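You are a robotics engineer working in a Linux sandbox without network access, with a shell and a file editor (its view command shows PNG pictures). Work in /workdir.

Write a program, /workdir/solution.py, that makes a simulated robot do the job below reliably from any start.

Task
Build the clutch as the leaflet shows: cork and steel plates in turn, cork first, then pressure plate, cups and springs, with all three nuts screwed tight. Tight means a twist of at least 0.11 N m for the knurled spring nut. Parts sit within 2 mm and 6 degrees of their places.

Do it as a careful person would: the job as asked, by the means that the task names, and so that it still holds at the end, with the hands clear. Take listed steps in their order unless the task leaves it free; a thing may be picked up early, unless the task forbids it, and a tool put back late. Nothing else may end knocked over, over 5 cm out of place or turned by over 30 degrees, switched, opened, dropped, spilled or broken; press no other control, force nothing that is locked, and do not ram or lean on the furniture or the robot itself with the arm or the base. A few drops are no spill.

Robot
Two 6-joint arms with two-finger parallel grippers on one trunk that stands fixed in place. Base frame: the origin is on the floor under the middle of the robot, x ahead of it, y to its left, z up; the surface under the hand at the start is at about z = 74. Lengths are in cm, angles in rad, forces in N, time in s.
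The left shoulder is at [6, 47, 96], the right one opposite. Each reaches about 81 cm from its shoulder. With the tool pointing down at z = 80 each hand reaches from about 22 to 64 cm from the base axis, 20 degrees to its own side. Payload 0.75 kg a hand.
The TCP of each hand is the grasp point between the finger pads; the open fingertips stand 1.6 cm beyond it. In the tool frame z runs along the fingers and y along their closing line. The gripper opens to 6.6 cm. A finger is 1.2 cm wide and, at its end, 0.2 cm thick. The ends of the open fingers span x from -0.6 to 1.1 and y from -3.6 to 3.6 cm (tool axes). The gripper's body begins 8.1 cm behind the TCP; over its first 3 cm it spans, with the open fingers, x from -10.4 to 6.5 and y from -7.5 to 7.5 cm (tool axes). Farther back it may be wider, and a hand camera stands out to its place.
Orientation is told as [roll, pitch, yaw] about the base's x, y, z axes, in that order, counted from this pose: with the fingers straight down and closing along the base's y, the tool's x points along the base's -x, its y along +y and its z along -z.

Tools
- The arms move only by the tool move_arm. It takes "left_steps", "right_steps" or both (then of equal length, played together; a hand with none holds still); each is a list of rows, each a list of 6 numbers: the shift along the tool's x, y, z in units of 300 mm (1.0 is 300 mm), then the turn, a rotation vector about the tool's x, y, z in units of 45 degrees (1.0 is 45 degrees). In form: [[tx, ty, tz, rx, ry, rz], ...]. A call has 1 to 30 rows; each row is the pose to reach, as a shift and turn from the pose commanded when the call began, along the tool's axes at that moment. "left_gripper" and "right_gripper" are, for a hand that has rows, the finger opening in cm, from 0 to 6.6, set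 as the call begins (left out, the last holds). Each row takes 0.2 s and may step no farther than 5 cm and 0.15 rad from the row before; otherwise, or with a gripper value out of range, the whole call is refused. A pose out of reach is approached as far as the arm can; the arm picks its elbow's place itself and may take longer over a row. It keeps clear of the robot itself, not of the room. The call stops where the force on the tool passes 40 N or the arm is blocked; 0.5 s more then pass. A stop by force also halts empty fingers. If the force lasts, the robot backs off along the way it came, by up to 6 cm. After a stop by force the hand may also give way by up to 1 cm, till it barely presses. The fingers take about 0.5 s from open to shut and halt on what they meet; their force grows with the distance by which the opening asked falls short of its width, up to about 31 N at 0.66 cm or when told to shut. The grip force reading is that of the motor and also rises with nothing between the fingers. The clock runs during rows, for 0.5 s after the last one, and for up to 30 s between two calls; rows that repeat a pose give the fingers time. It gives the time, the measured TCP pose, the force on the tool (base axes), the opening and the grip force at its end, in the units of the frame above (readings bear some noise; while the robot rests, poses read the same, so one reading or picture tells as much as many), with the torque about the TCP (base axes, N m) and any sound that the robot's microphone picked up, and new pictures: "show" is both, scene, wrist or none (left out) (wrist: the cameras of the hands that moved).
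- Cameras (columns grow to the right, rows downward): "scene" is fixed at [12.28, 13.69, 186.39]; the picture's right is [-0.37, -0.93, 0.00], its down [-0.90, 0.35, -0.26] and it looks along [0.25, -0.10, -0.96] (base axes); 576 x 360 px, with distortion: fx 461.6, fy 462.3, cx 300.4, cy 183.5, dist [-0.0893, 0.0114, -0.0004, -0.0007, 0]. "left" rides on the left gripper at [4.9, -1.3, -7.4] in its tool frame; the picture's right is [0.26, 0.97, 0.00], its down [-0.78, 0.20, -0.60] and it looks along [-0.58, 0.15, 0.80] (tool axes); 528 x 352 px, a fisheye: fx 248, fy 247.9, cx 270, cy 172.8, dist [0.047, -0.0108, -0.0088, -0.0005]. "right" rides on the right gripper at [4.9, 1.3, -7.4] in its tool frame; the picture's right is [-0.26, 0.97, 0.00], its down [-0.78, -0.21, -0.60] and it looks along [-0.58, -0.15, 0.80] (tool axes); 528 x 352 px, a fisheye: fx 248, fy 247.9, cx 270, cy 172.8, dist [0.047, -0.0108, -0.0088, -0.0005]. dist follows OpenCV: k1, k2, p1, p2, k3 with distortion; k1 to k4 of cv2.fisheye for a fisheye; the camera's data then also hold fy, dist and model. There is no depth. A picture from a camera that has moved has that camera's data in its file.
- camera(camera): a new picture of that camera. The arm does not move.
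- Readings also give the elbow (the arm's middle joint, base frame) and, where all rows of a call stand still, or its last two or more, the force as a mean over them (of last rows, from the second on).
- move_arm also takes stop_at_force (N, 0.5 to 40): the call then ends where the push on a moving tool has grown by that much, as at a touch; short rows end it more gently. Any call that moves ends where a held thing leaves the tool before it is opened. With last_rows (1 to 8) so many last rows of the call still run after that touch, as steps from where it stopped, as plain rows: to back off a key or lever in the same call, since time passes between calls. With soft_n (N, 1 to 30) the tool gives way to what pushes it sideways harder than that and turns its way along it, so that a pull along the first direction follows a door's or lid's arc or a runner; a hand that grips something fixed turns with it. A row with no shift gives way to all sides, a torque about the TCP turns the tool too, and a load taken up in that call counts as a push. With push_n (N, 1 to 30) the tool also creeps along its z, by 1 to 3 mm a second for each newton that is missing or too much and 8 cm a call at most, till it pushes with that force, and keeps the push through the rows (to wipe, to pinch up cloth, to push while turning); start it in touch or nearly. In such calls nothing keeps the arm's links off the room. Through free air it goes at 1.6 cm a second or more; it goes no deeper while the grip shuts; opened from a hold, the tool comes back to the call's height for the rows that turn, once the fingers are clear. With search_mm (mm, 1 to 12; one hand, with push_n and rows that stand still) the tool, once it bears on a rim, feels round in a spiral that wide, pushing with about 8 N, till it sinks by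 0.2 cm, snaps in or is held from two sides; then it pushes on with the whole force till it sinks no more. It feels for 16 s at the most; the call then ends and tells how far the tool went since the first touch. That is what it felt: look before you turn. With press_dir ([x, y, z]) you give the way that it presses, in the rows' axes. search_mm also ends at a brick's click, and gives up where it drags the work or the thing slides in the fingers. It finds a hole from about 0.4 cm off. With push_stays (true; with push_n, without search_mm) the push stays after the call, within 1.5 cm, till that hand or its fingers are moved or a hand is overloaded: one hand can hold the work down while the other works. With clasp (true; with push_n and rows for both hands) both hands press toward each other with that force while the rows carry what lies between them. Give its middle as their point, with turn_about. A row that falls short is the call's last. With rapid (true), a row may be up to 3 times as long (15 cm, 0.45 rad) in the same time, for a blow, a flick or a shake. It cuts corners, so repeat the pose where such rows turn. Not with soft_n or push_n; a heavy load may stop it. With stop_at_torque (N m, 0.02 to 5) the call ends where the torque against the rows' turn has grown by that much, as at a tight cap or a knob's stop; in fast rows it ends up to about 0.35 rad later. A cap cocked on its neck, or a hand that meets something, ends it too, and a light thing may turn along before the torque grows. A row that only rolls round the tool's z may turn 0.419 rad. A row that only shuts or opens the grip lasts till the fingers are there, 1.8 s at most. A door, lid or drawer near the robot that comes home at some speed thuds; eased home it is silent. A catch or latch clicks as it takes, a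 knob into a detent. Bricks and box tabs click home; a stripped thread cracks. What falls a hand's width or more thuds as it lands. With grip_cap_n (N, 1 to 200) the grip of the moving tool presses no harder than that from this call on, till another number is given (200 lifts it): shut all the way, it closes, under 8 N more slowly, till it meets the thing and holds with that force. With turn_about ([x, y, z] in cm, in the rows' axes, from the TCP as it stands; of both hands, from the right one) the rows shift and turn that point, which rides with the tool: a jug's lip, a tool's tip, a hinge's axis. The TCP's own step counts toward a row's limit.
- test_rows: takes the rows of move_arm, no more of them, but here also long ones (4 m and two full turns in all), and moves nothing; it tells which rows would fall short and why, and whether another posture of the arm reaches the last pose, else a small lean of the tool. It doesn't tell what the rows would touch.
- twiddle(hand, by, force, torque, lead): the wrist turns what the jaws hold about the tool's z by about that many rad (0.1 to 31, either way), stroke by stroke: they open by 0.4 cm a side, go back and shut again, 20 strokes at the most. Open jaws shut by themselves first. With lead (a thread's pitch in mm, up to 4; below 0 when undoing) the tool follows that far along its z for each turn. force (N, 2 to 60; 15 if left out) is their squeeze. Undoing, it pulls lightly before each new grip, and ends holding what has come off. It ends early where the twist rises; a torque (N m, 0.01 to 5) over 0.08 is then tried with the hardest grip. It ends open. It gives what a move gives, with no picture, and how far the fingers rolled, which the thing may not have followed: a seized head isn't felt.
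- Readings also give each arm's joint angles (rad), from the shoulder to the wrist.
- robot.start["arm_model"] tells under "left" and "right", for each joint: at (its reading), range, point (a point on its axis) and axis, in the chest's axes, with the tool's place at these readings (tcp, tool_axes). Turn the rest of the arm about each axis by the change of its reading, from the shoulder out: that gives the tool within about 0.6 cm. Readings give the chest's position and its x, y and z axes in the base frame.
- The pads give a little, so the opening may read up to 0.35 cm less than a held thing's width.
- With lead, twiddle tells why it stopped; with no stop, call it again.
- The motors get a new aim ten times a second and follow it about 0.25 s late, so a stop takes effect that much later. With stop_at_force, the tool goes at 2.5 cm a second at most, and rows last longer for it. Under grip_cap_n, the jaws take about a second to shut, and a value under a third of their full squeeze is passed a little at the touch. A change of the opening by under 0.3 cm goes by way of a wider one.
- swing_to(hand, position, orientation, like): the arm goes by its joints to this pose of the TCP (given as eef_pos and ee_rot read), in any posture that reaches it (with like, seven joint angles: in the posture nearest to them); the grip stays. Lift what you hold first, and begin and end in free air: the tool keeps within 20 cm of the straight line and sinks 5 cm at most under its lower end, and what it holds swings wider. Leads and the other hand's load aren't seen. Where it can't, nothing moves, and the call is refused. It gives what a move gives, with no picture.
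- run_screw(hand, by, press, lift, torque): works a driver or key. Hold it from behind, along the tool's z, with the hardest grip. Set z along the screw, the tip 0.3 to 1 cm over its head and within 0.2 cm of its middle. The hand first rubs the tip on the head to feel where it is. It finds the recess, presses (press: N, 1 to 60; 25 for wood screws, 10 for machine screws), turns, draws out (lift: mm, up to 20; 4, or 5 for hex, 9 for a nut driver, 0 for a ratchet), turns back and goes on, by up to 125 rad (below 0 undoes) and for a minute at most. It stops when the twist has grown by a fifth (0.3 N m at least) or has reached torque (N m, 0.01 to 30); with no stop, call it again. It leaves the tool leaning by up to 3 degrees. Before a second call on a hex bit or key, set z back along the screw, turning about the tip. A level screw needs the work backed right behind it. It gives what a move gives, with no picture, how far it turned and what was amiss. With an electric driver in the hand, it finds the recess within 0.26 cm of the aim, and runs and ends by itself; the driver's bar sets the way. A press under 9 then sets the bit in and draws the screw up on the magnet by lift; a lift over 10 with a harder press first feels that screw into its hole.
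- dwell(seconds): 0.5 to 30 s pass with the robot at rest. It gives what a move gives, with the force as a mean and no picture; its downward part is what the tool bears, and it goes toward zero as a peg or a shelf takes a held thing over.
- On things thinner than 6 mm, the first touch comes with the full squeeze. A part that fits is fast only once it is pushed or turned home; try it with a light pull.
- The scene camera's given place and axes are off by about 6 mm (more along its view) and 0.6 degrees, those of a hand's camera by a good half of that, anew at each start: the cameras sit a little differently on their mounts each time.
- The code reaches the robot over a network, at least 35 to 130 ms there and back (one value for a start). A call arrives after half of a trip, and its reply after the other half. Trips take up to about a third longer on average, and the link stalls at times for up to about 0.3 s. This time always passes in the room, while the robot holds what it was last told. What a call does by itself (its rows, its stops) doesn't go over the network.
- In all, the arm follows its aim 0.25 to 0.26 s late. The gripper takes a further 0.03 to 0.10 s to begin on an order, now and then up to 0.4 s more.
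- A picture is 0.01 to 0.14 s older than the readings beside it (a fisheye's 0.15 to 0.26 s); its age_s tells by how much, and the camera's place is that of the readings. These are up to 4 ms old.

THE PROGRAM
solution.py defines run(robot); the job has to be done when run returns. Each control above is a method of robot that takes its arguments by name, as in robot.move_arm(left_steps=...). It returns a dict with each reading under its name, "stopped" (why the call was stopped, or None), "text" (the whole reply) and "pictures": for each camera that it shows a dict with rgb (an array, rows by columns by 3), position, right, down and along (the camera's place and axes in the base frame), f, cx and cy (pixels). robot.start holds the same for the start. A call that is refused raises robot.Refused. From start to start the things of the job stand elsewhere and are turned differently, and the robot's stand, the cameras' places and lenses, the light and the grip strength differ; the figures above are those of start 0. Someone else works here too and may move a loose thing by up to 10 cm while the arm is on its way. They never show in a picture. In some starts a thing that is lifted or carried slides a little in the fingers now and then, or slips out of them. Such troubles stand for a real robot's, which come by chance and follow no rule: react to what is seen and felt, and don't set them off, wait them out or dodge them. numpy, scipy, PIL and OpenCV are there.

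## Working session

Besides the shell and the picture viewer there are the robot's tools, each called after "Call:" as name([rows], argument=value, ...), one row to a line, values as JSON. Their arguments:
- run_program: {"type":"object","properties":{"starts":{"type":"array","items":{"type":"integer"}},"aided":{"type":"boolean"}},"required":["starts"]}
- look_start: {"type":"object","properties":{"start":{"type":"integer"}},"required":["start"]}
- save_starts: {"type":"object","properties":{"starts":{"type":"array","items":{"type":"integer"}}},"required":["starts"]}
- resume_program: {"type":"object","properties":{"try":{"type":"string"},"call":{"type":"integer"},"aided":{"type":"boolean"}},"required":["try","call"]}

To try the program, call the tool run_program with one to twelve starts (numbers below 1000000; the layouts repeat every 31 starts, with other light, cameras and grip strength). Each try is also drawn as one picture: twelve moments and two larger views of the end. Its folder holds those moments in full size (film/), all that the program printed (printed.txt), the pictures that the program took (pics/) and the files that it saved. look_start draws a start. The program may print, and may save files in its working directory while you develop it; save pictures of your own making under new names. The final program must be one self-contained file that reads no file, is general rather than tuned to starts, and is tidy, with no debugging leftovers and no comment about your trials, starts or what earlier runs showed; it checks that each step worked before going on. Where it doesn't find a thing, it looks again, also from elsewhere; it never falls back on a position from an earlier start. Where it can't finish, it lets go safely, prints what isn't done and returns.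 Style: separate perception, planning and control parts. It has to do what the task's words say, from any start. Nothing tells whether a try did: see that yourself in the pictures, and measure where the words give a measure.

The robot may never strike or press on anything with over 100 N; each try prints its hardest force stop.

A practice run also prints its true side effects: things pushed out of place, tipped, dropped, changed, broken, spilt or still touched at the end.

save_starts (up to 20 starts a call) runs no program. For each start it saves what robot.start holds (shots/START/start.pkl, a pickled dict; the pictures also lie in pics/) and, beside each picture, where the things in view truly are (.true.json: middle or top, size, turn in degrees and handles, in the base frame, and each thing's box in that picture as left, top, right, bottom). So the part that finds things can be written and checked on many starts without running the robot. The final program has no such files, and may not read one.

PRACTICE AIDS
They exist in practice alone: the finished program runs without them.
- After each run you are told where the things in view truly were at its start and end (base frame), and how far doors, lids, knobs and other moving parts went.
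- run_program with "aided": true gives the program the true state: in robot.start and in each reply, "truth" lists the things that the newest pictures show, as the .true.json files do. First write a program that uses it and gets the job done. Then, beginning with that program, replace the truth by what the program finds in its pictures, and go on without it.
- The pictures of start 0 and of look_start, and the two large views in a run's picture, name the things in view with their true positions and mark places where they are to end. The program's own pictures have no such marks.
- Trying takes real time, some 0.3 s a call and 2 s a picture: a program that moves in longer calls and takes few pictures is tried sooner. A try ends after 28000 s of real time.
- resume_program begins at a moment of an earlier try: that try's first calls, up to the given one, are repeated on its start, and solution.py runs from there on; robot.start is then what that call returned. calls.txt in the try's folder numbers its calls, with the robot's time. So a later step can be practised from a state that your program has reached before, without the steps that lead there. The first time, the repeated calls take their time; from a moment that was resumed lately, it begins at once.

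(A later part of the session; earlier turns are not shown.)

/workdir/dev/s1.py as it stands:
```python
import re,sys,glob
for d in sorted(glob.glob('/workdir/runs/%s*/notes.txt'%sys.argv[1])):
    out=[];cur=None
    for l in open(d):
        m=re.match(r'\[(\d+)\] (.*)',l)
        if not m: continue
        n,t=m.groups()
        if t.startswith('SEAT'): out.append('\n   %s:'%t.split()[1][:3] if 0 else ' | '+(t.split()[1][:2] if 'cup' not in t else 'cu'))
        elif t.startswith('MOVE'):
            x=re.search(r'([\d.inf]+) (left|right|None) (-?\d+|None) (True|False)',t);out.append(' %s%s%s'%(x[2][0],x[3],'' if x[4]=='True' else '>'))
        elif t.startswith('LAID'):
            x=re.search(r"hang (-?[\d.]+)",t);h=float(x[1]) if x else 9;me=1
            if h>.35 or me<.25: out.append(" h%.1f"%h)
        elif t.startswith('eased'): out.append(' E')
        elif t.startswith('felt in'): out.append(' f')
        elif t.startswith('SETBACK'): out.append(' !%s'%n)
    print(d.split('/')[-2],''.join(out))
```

```bash
cd /workdir; wc -l src/*; cat build.sh; python3 dev/s1.py 029 | head -80
```

```text
   207 src/a_geometry.py
   496 src/b_shapes.py
   461 src/c_vision.py
   146 src/d_calibration.py
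   237 src/e_scene.py
   117 src/h_space.py
   398 src/i_plan.py
   228 src/k_arm.py
   192 src/l_work.py
   149 src/m_survey.py
   168 src/n_fit.py
   123 src/o_nut.py
   153 src/p_job.py
  3075 total
#!/bin/bash
# build.sh            -> final solution.py ;  build.sh exp.py -> solution.py with harness + experiment
cd /workdir
if [ -z "$1" ]; then cat src/*.py > solution.py; else (echo "import os;os.environ['OPENBLAS_NUM_THREADS']='1'"; cat src/*.py dev/harness.py "$@") > solution.py; fi
python3 -m py_compile solution.py && wc -l solution.py
029_start104  | co l0 f h2.7 h2.7 E | st l15 | co l0 | st r0> l-15 | co l0 | st r0> l-15 | co l0 | pr r0> l0 | cu l0 | cu l0 | cu l0 | sp l0 h0.7 h0.8 E | sp l0 h0.5 | sp l12 | nu l0 f | nu l0 f | nu l12 f
029_start107  | co l0 | st l30 | co l0 | st r0> l15 | co l0 | st r0> l15 | co l0 | pr r15> l15 | cu l22 | cu l12 | cu l-22 | sp l22 | sp l12 | sp l36 f | nu r12> l22 f | nu r22> l12 f | nu l22 f
029_start110  | co l30 !57 | st
029_start111  | co l0 f | st !66 l-15 | co l0 !110 h9.0 h9.0 h9.0 !117 l0 h2.5 h2.8 E h2.4 E h2.1 !159 l-15 !169 h2.4 E h2.1 E h2.1 !189 l30 f f f f !232 l0 h3.6 h3.4 E h2.4 E h2.2 !279 l-15 h3.5 h3.3 E h2.5 E h2.1 !317 l-15 f h2.0 h3.7 E h3.2 E h3.1 !361 l0 f f f f !395 l0 h2.8 h3.7 E h3.0 E h2.2 !434
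029_start201  | co l0 | st r22 | co l0 | st r22 | co l0 | st r22 | co l0 | pr r30 | cu l0 | cu l0 | cu l12 f | sp l0 h0.6 | sp l12 | sp r22 | nu l12 f h9.0 | nu r22 !448 r22 f | nu l22 f
029_start205  | co l0 | st r15 | co l0 | st r15 | co l0 | st r15 | co l0 | pr r15 | cu l22 | cu l12 | cu l22 | sp r22 | sp l12 | sp r36 h1.4 | nu r22 f | nu r12 f | nu r-62 f
029_start215  | co l-15 !53 l22 | st r8> l22 !113 l30 | co l22 !153 | st r8> l30 | co l22 !199 l15 | st r0> l30 | co l22 | pr r42 | cu l30 | cu l22 | cu NNone
029_start223  | co l0 | st l-15 | co l0 | st r-15> l-15 | co l0 | st r0> l-15 | co l0 | pr r0> l0 h0.4 | cu l0 | cu l0 | cu l0 | sp l0 | sp l0 | sp l66 f f h9.0 h0.5 | nu l22 f | nu r22> l0 f | nu l0 f
029_start240  | co l0 | st l30 | co l0 | st r0> l15 | co l0 | st r0> l15 | co l0 | pr r0> l15 | cu l0 | cu l0 | cu l0 | sp l0 h0.5 | sp l0 h0.5 | sp l22 | nu l12 f | nu l22 f | nu l-30 f
029_start62  | co l0 | st l30 | co l0 | st r0> l15 | co l0 | st r0> l15 | co l0 | pr r42 | cu l12 | cu l0 | cu l12 | sp l12 h0.4 | sp l0 h0.8 h1.5 E | sp l12 | nu l12 f | nu l-90> l-62 f | nu r90> r58 f !654 l12 f
029_start65  | co l15 | st r30 | co l15 | st r30 | co l15 f | st r30 | co l-15 | pr r30 | cu l22 | cu l12 | cu l30 | sp l22 | sp l12 | sp l22 | nu l30 f | nu l22 f | nu r90> r62 !768 r30 f !951
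029_start69  | co l0 | st r30> l22 | co l0 | st r0> l22 | co l0 | st r30> l22 | co l8 | pr r15> l30 | cu l0 | cu l22 | cu NNone l42 | sp l0 h0.4 | sp l36 f | sp r54> l0 h0.4 | nu l42 f | nu l48 !542 l0 f | nu r22> l0 f
```

```bash
cd /workdir; cat src/p_job.py
```

```text
# --------------------------------------------------------------------------
# The job
# --------------------------------------------------------------------------

class Job:
    """Fills the seats of the basket one after the other, trying again after a setback."""

    MOST_TRIES, MOST_MOVES = 11, 7

    def __init__(self, robot):
        self.worker = Worker(robot)
        self.scene, self.planner = self.worker.scene, self.worker.planner
        self.surveyor, self.fitter = Surveyor(self.worker), Fitter(self.worker)
        self.runner = NutRunner(self.fitter)
        self.open_seats = seats(Basket())
        self.loose_nuts, self.shifted = 0, []

    def persist(self, step, *arguments):
        """Does a step; after a setback the hand is cleared and what has moved is found again."""
        reason = None
        for _ in range(self.MOST_TRIES):
            try:
                if reason:
                    self.recover()
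                return step(*arguments)
            except Setback as setback:
                note('SETBACK', setback)
                print("Setback:", setback)
                reason = str(setback)
        raise Impasse(reason)

    def recover(self):
        self.planner.shun_attempt()
        self.worker.withdraw()
        if self.scene.basket_lost:
            self.surveyor.find_basket()
        self.surveyor.follow_leads()

    def clear_away(self, part):
        """Moves a part out of the way, and looks for what it may have hidden."""
        move, place = self.planner.aside(part), part.pose
        note('ASIDE', part.shape.name, '%.2f' % move.cost, move.hand)
        if not np.isfinite(move.cost):
            raise Impasse("there is no room for the %s" % part.shape.name)
        self.worker.pick(part, move)
        self.shifted.append(part)
        if isinstance(part.shape, Plate) and self.scene.missing(SteelPlate) > 0:
            self.scene.leads.append(Thing(SteelPlate(), place))
        self.worker.put_down(move.place)
        self.surveyor.follow_leads()

    def make_room(self, part):
        """Shifts what keeps a part from its seat: another part, or else the basket."""
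        blocker = self.planner.in_the_way(part, self.open_seats[0])
        if blocker:
            return self.clear_away(blocker)
        drag = self.planner.making_room(part)
        note('MAKE ROOM', drag and (drag.hand, drag.shift))
        if drag is None:
            raise Impasse("the %s cannot be taken from where it lies" % part.shape.name)
        self.worker.drag_basket(drag)
        self.surveyor.find_basket()

    def uncover_steel(self):
        """Takes the pressure plate off the steel plates, which it may hide."""
        scene = self.scene
        if scene.missing(PressurePlate) > 0:
            self.surveyor.search(PressurePlate())
        for lid in of_kind(scene.parts, PressurePlate):
            if lid not in self.shifted and (scene.missing(SteelPlate) > 0 or any(
                    lid in scene.lying_on(plate) for plate in of_kind(scene.parts, SteelPlate))):
                self.clear_away(lid)

    def free_parts(self, shape):
        """Parts of a kind that can be taken; if there are none, one is uncovered or searched for."""
        scene = self.scene
        if isinstance(shape, SteelPlate):
            self.uncover_steel()
        for _ in range(4):
            known = of_kind(scene.parts, shape)
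            free = list(filter(scene.is_on_basket, known)) or [part for part in known if not scene.lying_on(part)]
            if free:
                return free
            if known:
                self.clear_away(scene.lying_on(known[0])[0])
            elif not self.surveyor.search(shape):
                break
        raise Impasse("no %s was found" % shape.name)

    def fetch(self, seat):
        """Gets a part into a hand that can bring it to the seat, setting it down on the way if need be."""
        for _ in range(self.MOST_MOVES):
            plans = [(self.planner.to_seat(part, seat), part) for part in self.free_parts(seat.shape)]
            plan, part = min(plans, key=lambda option: option[0].cost)
            note('MOVE', part.shape.name, '%.2f' % plan.cost, plan.move.hand, plan.move.hold and round(plan.move.hold.lean / DEG), plan.last, tell(part.pose))
            if not np.isfinite(plan.cost):
                self.make_room(part)
                continue
            self.worker.pick(part, plan.move)
            if plan.last:
                return
            self.worker.put_down(plan.move.place)
        raise Setback("the %s did not get to its seat" % seat.shape.name)

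    def mount(self, seat):
        """Brings a part to its seat, unless a try that failed may have left one there, and makes sure of it."""
        is_nut, picture = isinstance(seat.shape, Nut), None
        if not self.scene.seat_unchecked:
            self.fetch(seat)
            (self.runner.start if is_nut else self.fitter.insert)(seat)
            picture = self.worker.picture()
        self.fitter.check_seat(seat, picture)
        if is_nut and not self.runner.tighten(seat):
            self.loose_nuts += 1

    def fill(self, seat):
        self.persist(self.mount, seat)
        self.scene.basket.shape.mounted.append(Thing(seat.shape, seat.pose))
        self.scene.seat_unchecked = False
        self.open_seats.pop(0)

    def build(self):
        self.persist(self.surveyor.take_stock)
        while self.open_seats:
            self.fill(self.open_seats[0])

    def finish(self):
        """Leaves both hands empty and clear, and tells what is not done."""
        worker = self.worker
        for _ in range(3):
            try:
                if worker.load:
                    worker.withdraw()
                for hand in sorted(SIDES, key=lambda hand: hand != worker.arm.hand):
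                    worker.park(hand)
                break
            except (Setback, Impasse) as trouble:
                print("Setback:", trouble)
        if self.open_seats:
            print("Not put in:", ", ".join(seat.shape.name for seat in self.open_seats))
        if self.loose_nuts:
            print("Not felt to be tight: %d of the nuts" % self.loose_nuts)
        if not self.open_seats and not self.loose_nuts:
            print("The clutch is built, and all three nuts are tight.")


def run(robot):
    job = Job(robot)
    try:
        job.build()
    except Impasse as impasse:
        print("Cannot go on:", impasse)
    job.finish()
```

```bash
cd /workdir; cat src/e_scene.py src/m_survey.py
```

```text
# --------------------------------------------------------------------------
# Perception: what is where
# --------------------------------------------------------------------------

def standing(place):
    return flat_pose(place[0, 3], place[1, 3], TABLE, yaw_of(place))


def of_kind(things, shape):
    return [thing for thing in things if thing.shape.name == shape.name]


class Scene:
    """The things on the table as they were last seen."""

    WORKPLACE = (-20, -49), (22, 49)

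    def __init__(self, start):
        self.calibration = Calibration(start)
        self.trays, self.basket, self.leaflet, self.parts = {}, None, None, []
        self.leads, self.basket_lost, self.basket_dragged, self.seat_unchecked = [], False, np.zeros(3), False

    def middle(self):
        """The frame on the table between the two trays."""
        return blend(self.trays["left"].pose, self.trays["right"].pose, 0.5)

    def spot_tray(self, shot):
        """Looks for the tray on a hand's own side."""
        hand, side = shot.hand, SIDES[shot.hand]
        self.calibration.learn_mount(shot)
        if hand not in self.trays:
            picture = self.calibration.picture(shot)
            fit = find_tray(picture, Tray(side), np.array([48, 10 + 32 * side, TABLE]), 22)
            if tray_merit(picture, Tray(side), fit) > 0.45:
                self.trays[hand] = Thing(Tray(side), standing(fit.pose))
                self.calibration.note(shot, picture, self.trays[hand], fit)
                self.calibration.solve(4)
        return hand in self.trays

    def spot_basket(self, picture, centre, reach):
        shape = self.basket.shape if self.basket else Basket()
        fit = find_basket(picture, shape, centre, reach, self.basket and yaw_of(self.basket.pose))
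        note('basket', tell(fit.pose), merit(fit))
        if merit(fit) > 0.38:
            self.basket, self.basket_lost = Thing(shape, standing(fit.pose)), False
        return merit(fit) > 0.38

    def spot_leaflet(self, picture):
        fit = find_leaflet(picture, Leaflet(), self.middle() @ flat_pose(18, 0, 0))
        note('leaflet', tell(inverse(self.middle()) @ fit.pose), merit(fit))
        if merit(fit) > 0.4:
            self.leaflet = Thing(Leaflet(), standing(fit.pose))
        return merit(fit) > 0.4

    def calibrate(self, shot):
        """Betters the calibration by the fingertips, the trays and the basket in a shot."""
        self.calibration.learn_mount(shot)
        picture = self.calibration.picture(shot)
        rough = sum(sighting.hand == shot.hand for sighting in self.calibration.sightings) < 4
        for thing in [*self.trays.values(), *filter(None, [self.basket])]:
            if picture.shows(picture.project(apply(thing.pose, thing.shape.edges(picture.eye_in(thing.pose))[0]))
                             ).mean() > 0.35:
                fit = nearby_fit(picture, thing.shape, thing.pose, doubt(1, 1, 2, 2))
                if rough and thing is not self.basket:
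                    fit = max(fit, find_tray(picture, thing.shape, thing.pose[:3, 3], 5), key=merit)
                if merit(fit) > (0.4 if thing is self.basket else 0.55):
                    self.calibration.note(shot, picture, thing, fit)
        self.calibration.solve(3 if rough else 1)

    def missing(self, shape):
        """How many parts of a kind are neither in the basket nor known on the table."""
        return (len(of_kind(seats(self.basket.shape), shape))
                - len(of_kind(self.parts + self.basket.shape.mounted, shape)))

    def is_on_basket(self, part):
        return apart(part.pose, self.basket.pose) < Basket.wall_outer

    def lose(self, part):
        """Keeps only a lead to a part that is not as it was thought to be; over the basket it may be in its seat."""
        if part in self.parts:
            self.parts.remove(part)
        self.leads.append(part)
        self.seat_unchecked |= self.is_on_basket(part)

    def lying_on(self, part):
        """The known parts that lie on a plate; heights are seen too roughly to put a ring over the pressure plate."""
        def lies_on(other):
            if isinstance(other.shape, Sleeve):
                return apart(other.pose, part.pose) < part.shape.outer and other.pose[2, 3] > part.pose[2, 3] + 0.3
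            favour = 0.7 * (isinstance(other.shape, PressurePlate) - isinstance(part.shape, PressurePlate))
            return (apart(other.pose, part.pose) < part.shape.outer + other.shape.outer + 0.2
                    and other.pose[2, 3] + favour > part.pose[2, 3])

        return [other for other in self.parts if isinstance(part.shape, Plate) and other is not part and lies_on(other)]

    def things(self):
        return [*self.trays.values(), *filter(None, (self.basket, self.leaflet)), *self.parts]

    def support(self, points):
        """The height of the table or the tray under points."""
        return TABLE + Tray.top * np.any([box_distance(apply(inverse(tray.pose), points)[..., :2], *tray.shape.bounds()) < 0
                                          for tray in self.trays.values()], axis=0)

    def uncovered(self, shot):
        """A shot as a picture less what the basket, the leaflet and the known parts cover."""
        picture = self.calibration.picture(shot)
        for thing in [self.basket, self.leaflet, *self.parts]:
            for hull in thing.shape.hulls():
                picture.hide(apply(thing.pose, hull), 1)
        return picture

    def is_new(self, shape, place):
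        """Whether a part at a place would be another than the known ones."""
        if isinstance(shape, Plate):
            return all(apart(place, other.pose) > 2.5 for other in of_kind(self.parts, shape) + [self.basket])
        return all(apart(place, other.pose) > 1.1 for other in self.parts if isinstance(other.shape, Sleeve))

    def suspect_plates(self, shots, shape, centre, reach):
        """Places at which the shots seem to show a kind of plate, the likeliest first."""
        found = []
        for shot in shots:
            picture = self.calibration.picture(shot)
            for level in (TABLE + 0.6, TABLE + Tray.rail_top + 0.3):
                found += [(merit(fit), fit.pose) for fit in find_plates(
                    picture, shape, np.array([*centre[:2], level]), reach, 4, doubt(0.5, 0.6, 4, 4))
                          if coloured_share(picture, shape, fit.pose) > 0.35]
        places = []
        for score, place in sorted(found, key=first, reverse=True):
            if score > 0.25 and self.is_new(shape, place) and all(apart(place, other[1]) > 2.5 for other in places):
                places.append((score, place))
        return places

    def bare_slots(self, shape):
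        """The places on the rails of a kind of plate's own tray at which no plate is known to lie."""
        tray, plates = self.trays[shape.side], [part for part in self.parts if isinstance(part.shape, Plate)]
        places = [tray.pose @ flat_pose(*slot, Tray.rail_top + shape.thick) for slot in tray.shape.slots()]
        return [place for place in places if all(apart(place, plate.pose) > 4 for plate in plates)]

    def suspect_sleeves(self, shots, shapes, centre, reach):
        """For each of some kinds of small part, the places at which the shots seem to show one."""
        maps = []
        for shot in shots:
            view = LevelView(self.uncovered(shot), np.array([*centre[:2], TABLE + Tray.top]), reach, 0.25)
            maps.append(view.blobs([shape.tint for shape in shapes]))
        beyond = box_distance(apply(inverse(self.middle()), view.points)[..., :2], *self.WORKPLACE)
        spots = np.concatenate([tray.shape.spots() @ tray.pose[:2, :2].T + tray.pose[:2, 3] for tray in self.trays.values()])
        off_spots = np.linalg.norm(view.points[..., None, :2] - spots, axis=-1).min(axis=-1)
        weights, suspects = np.interp(beyond, (0, 6, 14), (1, 0.5, 0)) * np.interp(off_spots, (0.6, 1.4), (0.6, 1)), []
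        for kind in np.swapaxes(maps, 0, 1):
            scores = cv2.GaussianBlur(median_of(kind), (0, 0), 1) * weights.astype(np.float32)
            suspects.append([(scores[cell], flat_pose(*view.points[cell]))
                             for cell in peaks_of(scores, 5, 8) if scores[cell] > 0.06])
        return suspects

    def identify(self, picture, shape, place):
        """The pose of a part that seems to be near a place, or None if it is not there."""
        if isinstance(shape, Plate):
            fits = [nearby_fit(picture, shape, place, doubt(0.5, 0.5, 3, 4), 1.0)]
            fits += find_plates(picture, shape, place[:3, 3], 1.5, 2, doubt(0.5, 0.5, 4, 4))
            fit = max(fits, key=merit)
        else:
            levels = {self.support(place[:3, 3] + 1.5 * heading(k * np.pi / 2)) for k in range(4)}
            fit = find_sleeve(picture, shape, [picture.on_level(picture.project(place[:3, 3]), level + 1) - UP
                                               for level in levels])
        note('identify', shape.name, tell(fit.pose), '%.2f %d' % (fit.support, fit.count), true_near(shape, fit.pose))
        return fit.pose if is_there(picture, shape, fit) else None

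    def local_fit(self, picture, shape, last, reach):
        """Fits a loose part within reach of its last place."""
        if isinstance(shape, Plate):
            prior = doubt(0.5, 0.2, 1.5, 4)
            return best_turned(picture, shape, nearby_fit(picture, shape, last, prior, reach), prior)
        height = self.support(last[:3, 3]) + (shape.rests()[-1][2, 3] if is_lying(last) else shape.top)
        guess = raised(last, height - last[2, 3]) if abs(height - last[2, 3]) < 0.5 else last
        return resting_fit(picture, shape, best_slid(picture, shape, guess, reach, 0.1)[1])

    def refit(self, picture, part, reach):
        """The pose of a part within reach of its last place, or None if it is not there."""
        fit = self.local_fit(picture, part.shape, part.pose, reach)
        note('sight', part.shape.name, tell(fit.pose), '%.2f %d' % (fit.support, fit.count), fit.pose[:3, 3] - part.pose[:3, 3], true_near(part.shape, fit.pose))
        return fit.pose if is_there(picture, part.shape, fit, expected=True) else None

    def agreed_pose(self, pictures, shape, places):
        """Of the poses that some pictures gave for a small part, the one that all of them bear out best."""
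        return max(places, key=lambda place: 0.1 * sum(place[:3, 2] @ other[:3, 2] > 0.9 for other in places) + sum(
            likelihood(picture, shape, self.local_fit(picture, shape, place, 0.5)) for picture in pictures))

    def refit_held(self, picture, tool, shape, held, firm):
        """Fits a part in the fingers anew; if it was `firm` there, only clear signs show that it has slid."""
        spreads = np.array([0.25, 0.06, 0.2, 1.5 * DEG, 3 * DEG, 1.5 * DEG])
        prior, passes = in_axes(np.diag(spreads ** -2), held[:3, :3]), (2, 1.5, 1, 0.8, 0.7)
        steps = np.arange(-0.5, 0.51, 0.1)
        poses = np.array([tool @ pose(None, (x, 0, z)) @ held for x in steps for z in steps[1::2]])
        start = poses[np.argmax(edge_scores(picture, shape, poses, 1.5))]
        loose = best_turned(picture, shape, fit_shape(picture, shape, tool @ held, prior, passes, start), prior)
        if not firm:
            return loose
        tight = fit_shape(picture, shape, tool @ held, 12 * prior, passes[2:])
        return loose if loose.support > tight.support + 0.07 else tight

    def refit_basket(self, picture, screens=(), settled=False):
        """Fits the basket anew, and tells whether it is there; if `settled` it was just seen from about here."""
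        basket = self.basket
        shape = Screened(basket.shape, basket.pose, screens, picture.camera)
        if settled:
            fit = fit_shape(picture, shape, basket.pose, doubt(0.08, 0.08, 0.3, 0.4), (1.5, 1, 0.8, 0.7))
        else:
            fit = nearby_fit(picture, shape, basket.pose, doubt(0.3, 0.2, 0.5, 1))
        if not settled and fit.support < 0.45:
            poses = slid(basket.pose, 1.6, 0.2, np.arange(-10, 11, 2.5) * DEG)
            wide = nearby_fit(picture, shape, poses[np.argmax(edge_scores(picture, shape, poses, 2))], doubt(0.3, 0.2, 0.5, 2), 0.3)
            fit = wide if merit(wide) > merit(fit) + 0.04 else fit
        note('  basket', '%.2f %d' % (fit.support, fit.count), tell(fit.pose), true_near(Basket, fit.pose))
        if fit.support > 0.36 and fit.count > 25:
            basket.pose = fit.pose
        return basket.pose is fit.pose

    def seat_fit(self, picture, seat):
        """The pose in the basket's frame of a part at or over its seat, level or tipped; None if it is not there."""
        shape, frame = seat.shape, self.basket.pose
        if isinstance(shape, Plate):
            hub, wall = (max(top + shape.thick - seat.pose[2, 3], 0.35) for top in (Basket.hub_top, Basket.wall_top))
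            tipped = [(0.63 * hub, hub / 7.8)] if isinstance(shape, SteelPlate) else [(0.5 * wall, wall / 10.3)]
            guesses = [raised(seat.pose, rise) for rise in (0, hub, wall)] + [
                raised(pose(turn(tilt * heading(k * np.pi / 3))) @ pose(seat.pose[:3, :3]), seat.pose[2, 3] + rise)
                for k in range(6) for rise, tilt in tipped + [((hub + wall) / 2, (wall - hub) / 8.3)]]
            astray = find_plates(picture, shape, apply(frame, (0, 0, Basket.wall_top)), 2.5, 2, doubt(0.4, 0.5, 6, 4))
            guesses += [inverse(frame) @ fit.pose for fit in astray if apart(fit.pose, frame) < 3]
            prior = doubt(0.2, 0.2, 2, 3)
        else:
            guesses = [raised(seat.pose, rise) for rise in ((-0.9, -0.6, -0.3) if isinstance(shape, Nut) else np.arange(0, 4.1, 0.4))]
            prior = doubt(0.1, 0.3, 2, 1)
        fits = [screened_fit(picture, shape, frame @ guess, prior, [self.basket]) for guess in guesses]
        note('  seat fits', np.array([merit(fit) for fit in fits]))
        fit = best_turned(picture, shape, max(fits, key=merit), prior, [self.basket])
        note('  seat fit', tell(inverse(frame) @ fit.pose), '%.2f %d' % (fit.support, fit.count))
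        return inverse(frame) @ fit.pose if is_mounted(picture, shape, fit, self.basket) else None
# --------------------------------------------------------------------------
# Control: looking the table over
# --------------------------------------------------------------------------

class Surveyor:
    """Finds the things on the table."""

    # Targets ahead of the table's middle and toward the hand's own side, distances, and turns of the wrist.
    TRAY_VIEWS = [(0, 29, 36, 0.0), (-12, 38, 30, -0.7), (0, 29, 28, -1.6), (0, 29, 28, 1.6)]
    TABLE_VIEWS = [(12, 42, 28, 0.7), (15, 22, 28, 0.0), (14, 4, 28, -0.5), (0, 10, 28, 0.0),
                   (-13, 2, 28, 0.5), (-15, 20, 28, 0.0)]
    EDGE_VIEWS = [(x, y, 22, spin) for x, spin in ((-17, 0.9), (17, -0.9)) for y in (42, 28, 14, 2)[::-x // 17]]

    def __init__(self, worker):
        self.worker, self.scene, self.refuted = worker, worker.scene, []

    def views(self, hand, views, offset=(0, 0)):
        """Looks at places on the table one after the other, and yields the shots."""
        side = SIDES[hand]
        for x, y, distance, spin in views:
            target = apply(self.scene.middle(), (x + offset[0], side * (y + offset[1]), 1))
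            if self.worker.look(target, distance, side * spin, hands=[hand]):
                yield self.worker.arm.shot()

    def find_tray(self, hand):
        if self.scene.spot_tray(self.worker.arms[hand].shot()):
            return
        for x, y in itertools.product((42, 52), (0, -14, 14)):
            if self.worker.look((x, 10 + 32 * SIDES[hand] + y, TABLE), 38, hands=[hand]):
                if self.scene.spot_tray(self.worker.arm.shot()):
                    return
        raise Setback("the %s tray was not found" % hand)

    def find_basket(self):
        for offset, hand in itertools.product(((0, 0), (-8, 0), (4, 8)), SIDES):
            for _ in self.views(hand, [(0, 0, 34, 0.0)], offset):
                if self.scene.spot_basket(self.worker.picture(), self.scene.middle()[:3, 3], 18):
                    return
        raise Setback("the basket was not found")

    def find_leaflet(self):
        for x, hand in itertools.product((-12, -18), SIDES):
            tool = self.scene.middle() @ pose(pointing(0, 15 * DEG), (x, 10 * SIDES[hand], 28))
            if np.isfinite(self.worker.space.strain(hand, tool)):
                self.worker.use(hand)
                self.worker.go(tool, **SEE)
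                if self.scene.spot_leaflet(self.worker.picture()):
                    return

    def survey(self):
        """Calibrates both arms while they look the table over, and gives their shots."""
        scene, shots = self.scene, []
        for hand in SIDES:
            self.find_tray(hand)
        scene.leaflet = Thing(Leaflet(), scene.middle() @ flat_pose(15, 0, 0))
        for hand in SIDES:
            for views in (self.TRAY_VIEWS, self.TABLE_VIEWS):
                for shot in self.views(hand, views):
                    scene.calibrate(shot)
                    shots.append(shot)
                if not scene.basket:
                    self.find_basket()
                    self.find_leaflet()
        scene.calibration.solve(3)
        return shots

    def take_stock(self):
        """Finds the furniture of the job, and as many of the parts as lie in plain view."""
        scene, shots = self.scene, self.survey()
        for shape in (PressurePlate(), SteelPlate(), CorkPlate()):
            own = [shot for shot in shots if shot.hand == shape.side][:len(self.TRAY_VIEWS)]
            self.check(shape, scene.suspect_plates(own, shape, scene.trays[shape.side].pose[:3, 3], 14), 5)
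            self.check_slots(shape)
        shapes = [Cup(), Nut(), Spring()]
        for shape, suspects in zip(shapes, scene.suspect_sleeves(shots, shapes, scene.middle()[:3, 3], 54)):
            self.check(shape, suspects)

    def check(self, shape, suspects, most=8, thorough=False):
        """Takes a close look at places that seem to show a part, as long as one of its kind is missing."""
        scene, is_plate = self.scene, isinstance(shape, Plate)
        ranked = [(score * 0.5 ** self.letdowns(shape, place), place) for score, place in suspects]
        for score, place in sorted(ranked, key=first, reverse=True)[:most]:
            if scene.missing(shape) <= 0 or not scene.is_new(shape, place) or score < 0.025:
                continue
            note('suspect', shape.name, '%.2f' % score, tell(place))
            found = place
            if not (is_plate and score > 0.55):
                spin = (0, 1.4, -1.4)[self.letdowns(shape, place) % 3]
                picture = self.worker.look(place[:3, 3], shape.close_look, spin, 0 if is_plate else 0.45)
                found = scene.identify(picture, shape, place) if picture else None
            if found is not None and not is_plate and (thorough or lean_of(found) > 0.5):
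                found = self.review(shape, found, picture)
            if found is not None and scene.is_new(shape, found):
                scene.parts.append(Thing(shape, found))
            else:
                self.refuted.append(Thing(shape, place))

    def check_slots(self, shape):
        """Takes a close look at the bare rails for a ring that did not show from afar."""
        if not isinstance(shape, PressurePlate):
            self.check(shape, [(0.2, place) for place in self.scene.bare_slots(shape)])

    def review(self, shape, place, picture):
        """The pose of a small part after two more looks at it from other sides."""
        others = [self.worker.look(place[:3, 3], shape.close_look, spin, slant) for spin, slant in ((1.6, 0.45), (-1.6, 0.1))]
        others = [other for other in others if other]
        places = [place] + [self.scene.identify(other, shape, place) for other in others]
        return self.scene.agreed_pose([picture] + others, shape, [place for place in places if place is not None])

    def letdowns(self, shape, place):
        """How often a close look at a place did not show a kind of part."""
        return sum(apart(place, other.pose) < 1.2 for other in of_kind(self.refuted, shape))

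    def check_shots(self, shots, shape, centre, reach, most):
        """Follows up what some shots seem to show of a kind of part; tells whether one more was found."""
        scene, before = self.scene, self.scene.missing(shape)
        if shots:
            self.check(shape, scene.suspect_plates(shots, shape, centre, reach) if isinstance(shape, Plate)
                       else scene.suspect_sleeves(shots, [shape], centre, reach)[0], most, thorough=True)
        return scene.missing(shape) < before

    def follow_lead(self, lead):
        """Looks for a part round the place where it was last seen."""
        shots, centre = [], np.array([*lead.pose[:2, 3], TABLE + Tray.top])
        for spin, distance in ((0, 26), (1.4, 26), (-1.4, 32)):
            if self.worker.look(centre, distance, spin, 0.25):
                shots.append(self.worker.arm.shot())
                if self.check_shots(shots, lead.shape, centre, distance - 11, 1 + len(shots)):
                    return True
        return False

    def follow_leads(self):
        while self.scene.leads:
            self.follow_lead(self.scene.leads.pop())

    def search(self, shape):
        """Looks the whole table over for a kind of part, from new places each time."""
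        scene, before = self.scene, self.scene.missing(shape)
        for offset, views in (((0, 0), self.EDGE_VIEWS), ((2, -3), self.TRAY_VIEWS + self.TABLE_VIEWS),
                              ((-3, 5), self.EDGE_VIEWS + self.TRAY_VIEWS)):
            if isinstance(shape, Plate):
                self.check_slots(shape)
            for hand in sorted(SIDES, key=lambda hand: hand != getattr(shape, "side", hand)):
                centre = apply(scene.middle(), (0, 24 * SIDES[hand], 0))
                if scene.missing(shape) < before or self.check_shots(list(self.views(hand, views, offset)), shape, centre, 32, 5):
                    return True
        return False
```

```bash
cd /workdir; cat src/l_work.py src/n_fit.py
```

```text
# --------------------------------------------------------------------------
# Control: looking, picking up and putting down
# --------------------------------------------------------------------------

SEE = {"rest": 2, "show": "wrist"}


class Load:
    """A part in a hand, its pose in the tool's frame, and the pose from which it was taken."""

    def __init__(self, part, hold, held, origin):
        self.part, self.hold, self.held, self.origin = part, hold, held, origin
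        self.shape = part.shape

    def points(self):
        return apply(self.held, self.shape.extent())

    def foot(self):
        """The middle of the part's underside, in the tool's frame."""
        return apply(self.held, self.shape.bottom * UP)

    def true_hold(self):
        return self.hold._replace(tool=inverse(self.held))


class Worker:
    """Handles the loose parts, with one arm at a time."""

    def __init__(self, robot):
        self.scene = Scene(robot.start)
        self.space = Space(self.scene)
        self.planner = Planner(self.scene, self.space)
        self.arms = {hand: Arm(robot, hand, self.scene.calibration) for hand in SIDES}
        self.arm, self.load = self.arms["left"], None
        self.parked = set()

    def park(self, hand):
        if hand not in self.parked:
            self.arm = self.arms[hand]
            self.go(pose(DOWNWARD, (32, 50 * SIDES[hand], 100)))
            self.parked.add(hand)

    def use(self, hand):
        """Makes a hand the working one, with the other out of its way."""
        for other in set(SIDES) - {hand}:
            self.park(other)
        self.arm = self.arms[hand]
        self.parked.discard(hand)

    def go(self, tool, **options):
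        arm = self.arm
        points = [HAND_BODY, finger_points(max(arm.gap, options.get("gap") or 0))[::3]]
        points += [self.load.points()] if self.load else []
        arm.travel(self.space.route(arm.hand, arm.joints, arm.joints_for(tool), np.concatenate(points)), **options)

    def rise(self, height=Planner.HOVER):
        self.arm.glide(raised(self.arm.tool(), height), 1.5, **SEE)

    def picture(self):
        return self.scene.calibration.picture(self.arm.shot())

    def look(self, target, distance, spin=0.0, slant=0.0, hands=SIDES):
        """Takes a picture of a point with the hand that sees it best; gives None if none does."""
        views = []
        for hand in hands:
            cost, tool = self.space.view(hand, np.asarray(target, float), distance, spin, slant)
            views.append((cost + 0.25 * (hand != self.arm.hand), hand, tool))
        _, hand, tool = min(views, key=first)
        if tool is None:
            return None
        self.use(hand)
        self.go(tool, gap=6.6, **SEE)
        return self.picture()

    def sight(self, part, reach):
        """Finds a loose part anew in the newest picture, and gives the change of its pose."""
        place = self.scene.refit(self.picture(), part, reach)
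        if place is None:
            self.scene.lose(part)
            raise Setback("the %s is not where it was" % part.shape.name)
        change, part.pose = place @ inverse(part.pose), place
        return change

    def pick(self, part, move):
        self.use(move.hand)
        arm, hold = self.arm, move.hold
        tool = self.planner.attempt = move.grasp @ hold.tool
        self.go(raised(tool, Planner.HOVER), gap=max(hold.width + ROOM, 4.0), **SEE)
        tool = self.sight(part, 1.2) @ tool
        arm.glide(raised(tool, 2.0), 1.0, **SEE)
        tool = self.sight(part, 0.4) @ tool
        arm.edge(raised(tool, 1.1), hold.pinch, gap=hold.width + ROOM + 0.3)
        arm.settle(tool, hold.pinch, 0.2)
        if self.space.finger_gaps(apply(tool, Fingertips(hold.width + ROOM).ends()), part).min() > 0.1:
            arm.alight(tool, hold.pinch, 0.17 if isinstance(part.shape, Plate) else 0.3)
        else:
            arm.alight(raised(tool, 0.6), hold.pinch, 0.2)
            arm.descend(tool, hold.pinch)
        arm.grip(0)
        note('gap', arm.gap, 'of', hold.width, arm.miss(tool, hold.pinch))
        if abs(arm.gap - hold.width + 0.12) > 0.35:
            arm.grip(max(arm.gap, hold.width) + ROOM)
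            self.scene.lose(part)
            raise Setback("the fingers missed the %s" % part.shape.name)
        held = inverse(arm.tool()) @ tool @ inverse(hold.tool)
        held[1, 3] -= apply(held, apply(hold.tool, hold.pinch))[1]
        self.load = Load(part, hold, held, tool @ inverse(hold.tool))
        self.scene.parts.remove(part)
        self.rise()
        self.check_load(firm=False)

    def check_load(self, firm=True):
        """Finds how the part lies in the fingers now, and gives the picture."""
        load, tool, picture = self.load, self.arm.tool(), self.picture()
        if not self.arm.holds(load.hold.width):
            raise Setback("the %s slipped out" % load.shape.name)
        fit = self.scene.refit_held(picture, tool, load.shape, load.held, firm)
        note('held', in_tool(load.held, inverse(tool) @ fit.pose), '%.2f %d gap %.2f' % (fit.support, fit.count, self.arm.gap), tell(fit.pose), true_near(load.shape, fit.pose))
        load.held, load.part.pose = inverse(tool) @ fit.pose, fit.pose
        return picture

    def let_go(self):
        """Opens the fingers a little; where they halt on something, the hand rises a little and opens them wider."""
        arm, load, self.load = self.arm, self.load, None
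        shut = arm.gap
        for count in range(3):
            with suppress(Setback):
                if count:
                    arm.glide(raised(arm.tool(), 0.25))
                arm.grip(max(shut, load.hold.width) + load.shape.let_go + 0.35 * count)
            note('opened %.2f from %.2f' % (arm.gap, shut))
            if arm.gap > shut + 0.25:
                return

    def put_down(self, place):
        """Sets the held part down; `place` is its pose there."""
        arm, load = self.arm, self.load
        self.go(raised(place, Planner.HOVER) @ inverse(load.held), **SEE)
        self.check_load()
        arm.glide(raised(place, 1.2) @ inverse(load.held), 1.2)
        tool = raised(place, 0.05) @ inverse(load.held)
        arm.descend(tool, load.foot())
        note('put miss', arm.miss(tool, load.foot()))
        load.part.pose = shifted(place, -arm.miss(tool, load.foot())[:3] * (1, 1, 0))
        self.scene.parts.append(load.part)
        self.let_go()
        self.rise()
        self.sight(load.part, 0.8)

    def drag_basket(self, drag):
        """Draws the basket a little way over the table, by one of its studs."""
        self.use(drag.hand)
        arm, basket = self.arm, self.scene.basket
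        held = inverse(drag.tool) @ basket.pose
        self.go(raised(drag.tool, Planner.HOVER), gap=1.6, **SEE)
        self.sight_basket()
        tool = basket.pose @ inverse(held)
        arm.glide(raised(tool, 2.8), 1.0)
        arm.settle(tool, TIP, 0.15)
        arm.descend(tool, TIP)
        self.scene.basket_lost = True
        try:
            arm.grip(0)
            arm.haul(drag.shift)
        finally:
            shift = -arm.miss(tool, TIP)[:3] * (1, 1, 0)
            basket.pose, self.scene.basket_dragged = shifted(basket.pose, shift), self.scene.basket_dragged + shift
            arm.grip(1.6)
        self.rise()

    def sight_basket(self):
        """Finds the basket anew in the newest picture."""
        if not self.scene.refit_basket(self.picture()):
            self.scene.basket_lost = True
            raise Setback("the basket is not where it was")

    def withdraw(self):
        """Takes the hand up and away from a step that failed; what it still holds is set down."""
        arm, load = self.arm, self.load
        clear = min(arm.tool()[2, 3] + Planner.HOVER, TABLE + 18)
        for _ in range(2):
            if arm.tool()[2, 3] < clear - 1.5:
                with suppress(Slip):
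                    self.rise(clear - arm.tool()[2, 3])
        if load and not arm.holds(load.hold.width):
            self.scene.lose(Thing(load.shape, arm.tool() @ load.held))
            self.load = None
        if self.load:
            place = self.planner.resting_place(arm.hand, load.true_hold(), load.part)
            self.put_down(load.origin if place is None else place)


# --------------------------------------------------------------------------
# Control: putting a part into the basket
# --------------------------------------------------------------------------

class Fitter:
    """Brings the held part to its seat, by what the hand's camera sees of the part and the basket."""

    SPIRAL = np.r_[0, np.linspace(0.2, 0.55, 20), 0.4, 0.3, 0.15, 0, 0]
    OVER_STUDS, OVER_WALL = Basket.stud_top + 0.7, Basket.wall_top + 0.55

    def __init__(self, worker):
        self.worker, self.scene, self.planner = worker, worker.scene, worker.planner

    def over_seat(self, seat, height=None):
        """The tool's pose for letting the held part go, or with the part's lowest point at another height over that."""
        load = self.worker.load
        place = self.planner.release(seat, load.true_hold())
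        if height is not None:
            place = raised(place, height - apply(place, load.shape.extent())[:, 2].min())
        return self.scene.basket.pose @ place @ inverse(load.held)

    def check_aim(self, settled):
        load = self.worker.load
        seen = self.scene.refit_basket(self.worker.check_load(), [load.part], settled)
        note('  in basket', tell(inverse(self.scene.basket.pose) @ load.part.pose))
        return seen

    def line_up(self, seat, height, settled, known=True):
        """Takes the held part to a height, and centres it there; unless the basket's place is `known`, it must be seen."""
        arm, load = self.worker.arm, self.worker.load
        arm.edge(self.over_seat(seat, height), load.foot(), rest=1, show="wrist")
        if not self.check_aim(settled) and not known:
            self.scene.basket_lost = True
            raise Setback("the basket is not where it was")
        arm.settle(self.over_seat(seat, height), load.foot(), 0.1, 3)
        note('lined', arm.miss(self.over_seat(seat, height), load.foot()))

    def bring(self, seat):
        """Brings the held part to just over the studs, and gives its seat in the turn in which it is to go down."""
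        worker = self.worker
        turned = self.planner.in_basket(worker.arm.hand, worker.load.true_hold(), seat)[1]
        if turned is None:
            raise Setback("the %s does not fit in as it is held" % seat.shape.name)
        self.planner.attempt = self.over_seat(turned, 12.0)
        worker.go(self.over_seat(turned, 12.0), **SEE)
        seen = self.check_aim(False)
        worker.arm.glide(self.over_seat(turned, 10.2), 1.0)
        self.line_up(turned, self.OVER_STUDS, False, seen)
        return turned

    def back_off(self, seat, above):
        """Lifts a held part that did not go in, and aims it anew."""
        self.worker.arm.glide(self.over_seat(seat, above + 1.0), 0.7, **SEE)
        self.worker.check_load(firm=False)
        inside = above < self.OVER_STUDS
        self.line_up(seat, above, inside, inside)

    def feel_in(self, tool):
        """Presses the held part lightly on what it has met, and moves it in a spiral about its place."""
        arm, foot = self.worker.arm, self.worker.load.foot()
        arm.stir(tool, foot, [(-arm.miss(tool, foot)[2] - 0.6) * UP] * len(self.SPIRAL), self.SPIRAL)
        note('felt in', arm.miss(tool, foot))

    def work_down(self, seat, above, height=None):
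        """Lowers the held part past an edge, on which it may catch."""
        arm, load = self.worker.arm, self.worker.load
        for count in range(4):
            if count:
                self.back_off(seat, above)
            tool = self.over_seat(seat, height)
            if not arm.descend(tool, load.foot()):
                self.feel_in(tool)
                if not arm.descend(tool, load.foot()):
                    continue
            note('lowered', arm.miss(tool, load.foot()))
            return
        raise Setback("the %s does not go down" % load.shape.name)

    def insert(self, seat):
        seat = self.bring(seat)
        if isinstance(seat.shape, Sleeve):
            self.work_down(seat, self.OVER_STUDS, self.OVER_WALL + 0.1)
        self.line_up(seat, self.OVER_WALL, True)
        self.work_down(seat, self.OVER_WALL)
        if isinstance(seat.shape, SteelPlate):
            self.hook(self.over_seat(seat))
        self.leave(Planner.HOVER)

    def hook(self, tool):
        """Draws the dipped side of a held steel plate against the hub, which gives the other side room to fall."""
        arm, load = self.worker.arm, self.worker.load
        outward = unit((apply(tool, load.hold.pinch) - apply(tool, load.foot())) * (1, 1, 0))
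        arm.edge(shifted(tool, 0.38 * outward - arm.miss(tool, load.hold.pinch)[2] * UP), load.hold.pinch, rest=1)
        note('hooked', arm.miss(tool, load.hold.pinch), outward)

    def leave(self, height):
        """Lets the held part go in the basket."""
        self.scene.seat_unchecked = True
        self.worker.let_go()
        self.worker.rise(height)

    def find_in_seat(self, seat, picture):
        """The pose in the basket of the part at a seat, or None if it is not seen; and whether it sits right."""
        scene = self.scene
        if not picture:
            return None, False
        if not scene.refit_basket(picture, [Thing(seat.shape, scene.basket.pose @ seat.pose)]):
            note('no basket')
        place = scene.seat_fit(picture, seat)
        if place is None:
            note('LAID', seat.shape.name, 'not seen')
            return None, False
        hang = place[2, 3] - seat.pose[2, 3] + 0.75 * seat.shape.size * np.sin(lean_of(place))
        note('LAID', seat.shape.name, 'hang %.2f' % hang, tell(place), 'want', tell(seat.pose), true_near(seat.shape, scene.basket.pose @ place), true_near(Basket, scene.basket.pose))
        return place, hang < seat.shape.most_hang

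    def ease_in(self, seat, place, depth):
        """Sets the shut fingers on the highest side of a part that hangs; they sink to a depth, stir it and turn it.

        On a steel plate they also draw outward, since its inner edge is what hangs on the hub.
        """
        worker, frame, shape = self.worker, self.scene.basket.pose, seat.shape
        radius, drift, circle = (4.1, 0.5, 0.3) if isinstance(shape, SteelPlate) else (shape.touch_radius, 0.0, 0.45)
        bearing = np.arctan2(-place[1, 2], -place[0, 2])
        twist = wrap(yaw_of(seat.pose) - yaw_of(place), 2 * np.pi / shape.symmetry) if shape.symmetry else 0.0
        point = place[:3, 3] + radius * (heading(bearing) + np.tan(lean_of(place)) * UP) + shape.top * isinstance(shape, Sleeve) * UP
        hand, tool = self.planner.touch(point)
        worker.use(hand)
        worker.go(raised(tool, Planner.HOVER), gap=0, **SEE)
        self.scene.refit_basket(worker.picture(), [Thing(shape, frame @ place)])
        arm, tool = worker.arm, self.scene.basket.pose @ inverse(frame) @ tool
        arm.glide(raised(tool, 1.6), 1.0)
        arm.descend(raised(tool, 0.4), TIP)
        rows, bearing = np.arange(52), bearing + yaw_of(frame)
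        shifts = [(radius + outward) * heading(bearing + angle) - radius * heading(bearing) + height * UP
                  for angle, outward, height in zip(np.interp(rows, (20, 48), (0, 1.2 * twist)),
                                                    np.interp(rows, (14, 48), (0, drift)),
                                                    np.interp(rows, (0, 24, 51), (0.3, 0.1 - depth, -depth)))]
        arm.stir(tool, TIP, shifts, np.full(len(rows), circle))
        note('eased twist %.0f' % (twist / DEG), arm.miss(tool, TIP))
        worker.rise()

    def check_seat(self, seat, picture):
        """Makes sure that a seat is filled; a part that hangs over it is eased in, or left to be taken again."""
        scene, shape, eased, unseen = self.scene, seat.shape, 0, 0
        if self.find_in_seat(seat, picture)[1]:
            return
        for spin in (0, 1.3, -1.3) * 3:
            place, sits = self.find_in_seat(
                seat, self.worker.look(apply(scene.basket.pose, seat.pose[:3, 3]), shape.close_look, spin, 0.35))
            if sits:
                return
            unseen = unseen + 1 if place is None else 0
            if unseen == 3:
                scene.leads.append(Thing(shape, scene.basket.pose))
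                scene.seat_unchecked = False
                raise Setback("no %s is in its place" % shape.name)
            if place is not None:
                part = Thing(shape, scene.basket.pose @ place)
                if (eased >= 2 or apart(place, seat.pose) > 0.6) and self.planner.grasps(part, part.pose):
                    scene.parts.append(part)
                    scene.seat_unchecked = False
                    raise Setback("the %s hangs over its place" % shape.name)
                self.ease_in(seat, place, min(0.45 + 0.15 * eased, 0.8))
                eased += 1
        raise Impasse("the %s does not sit in its place" % shape.name)
```

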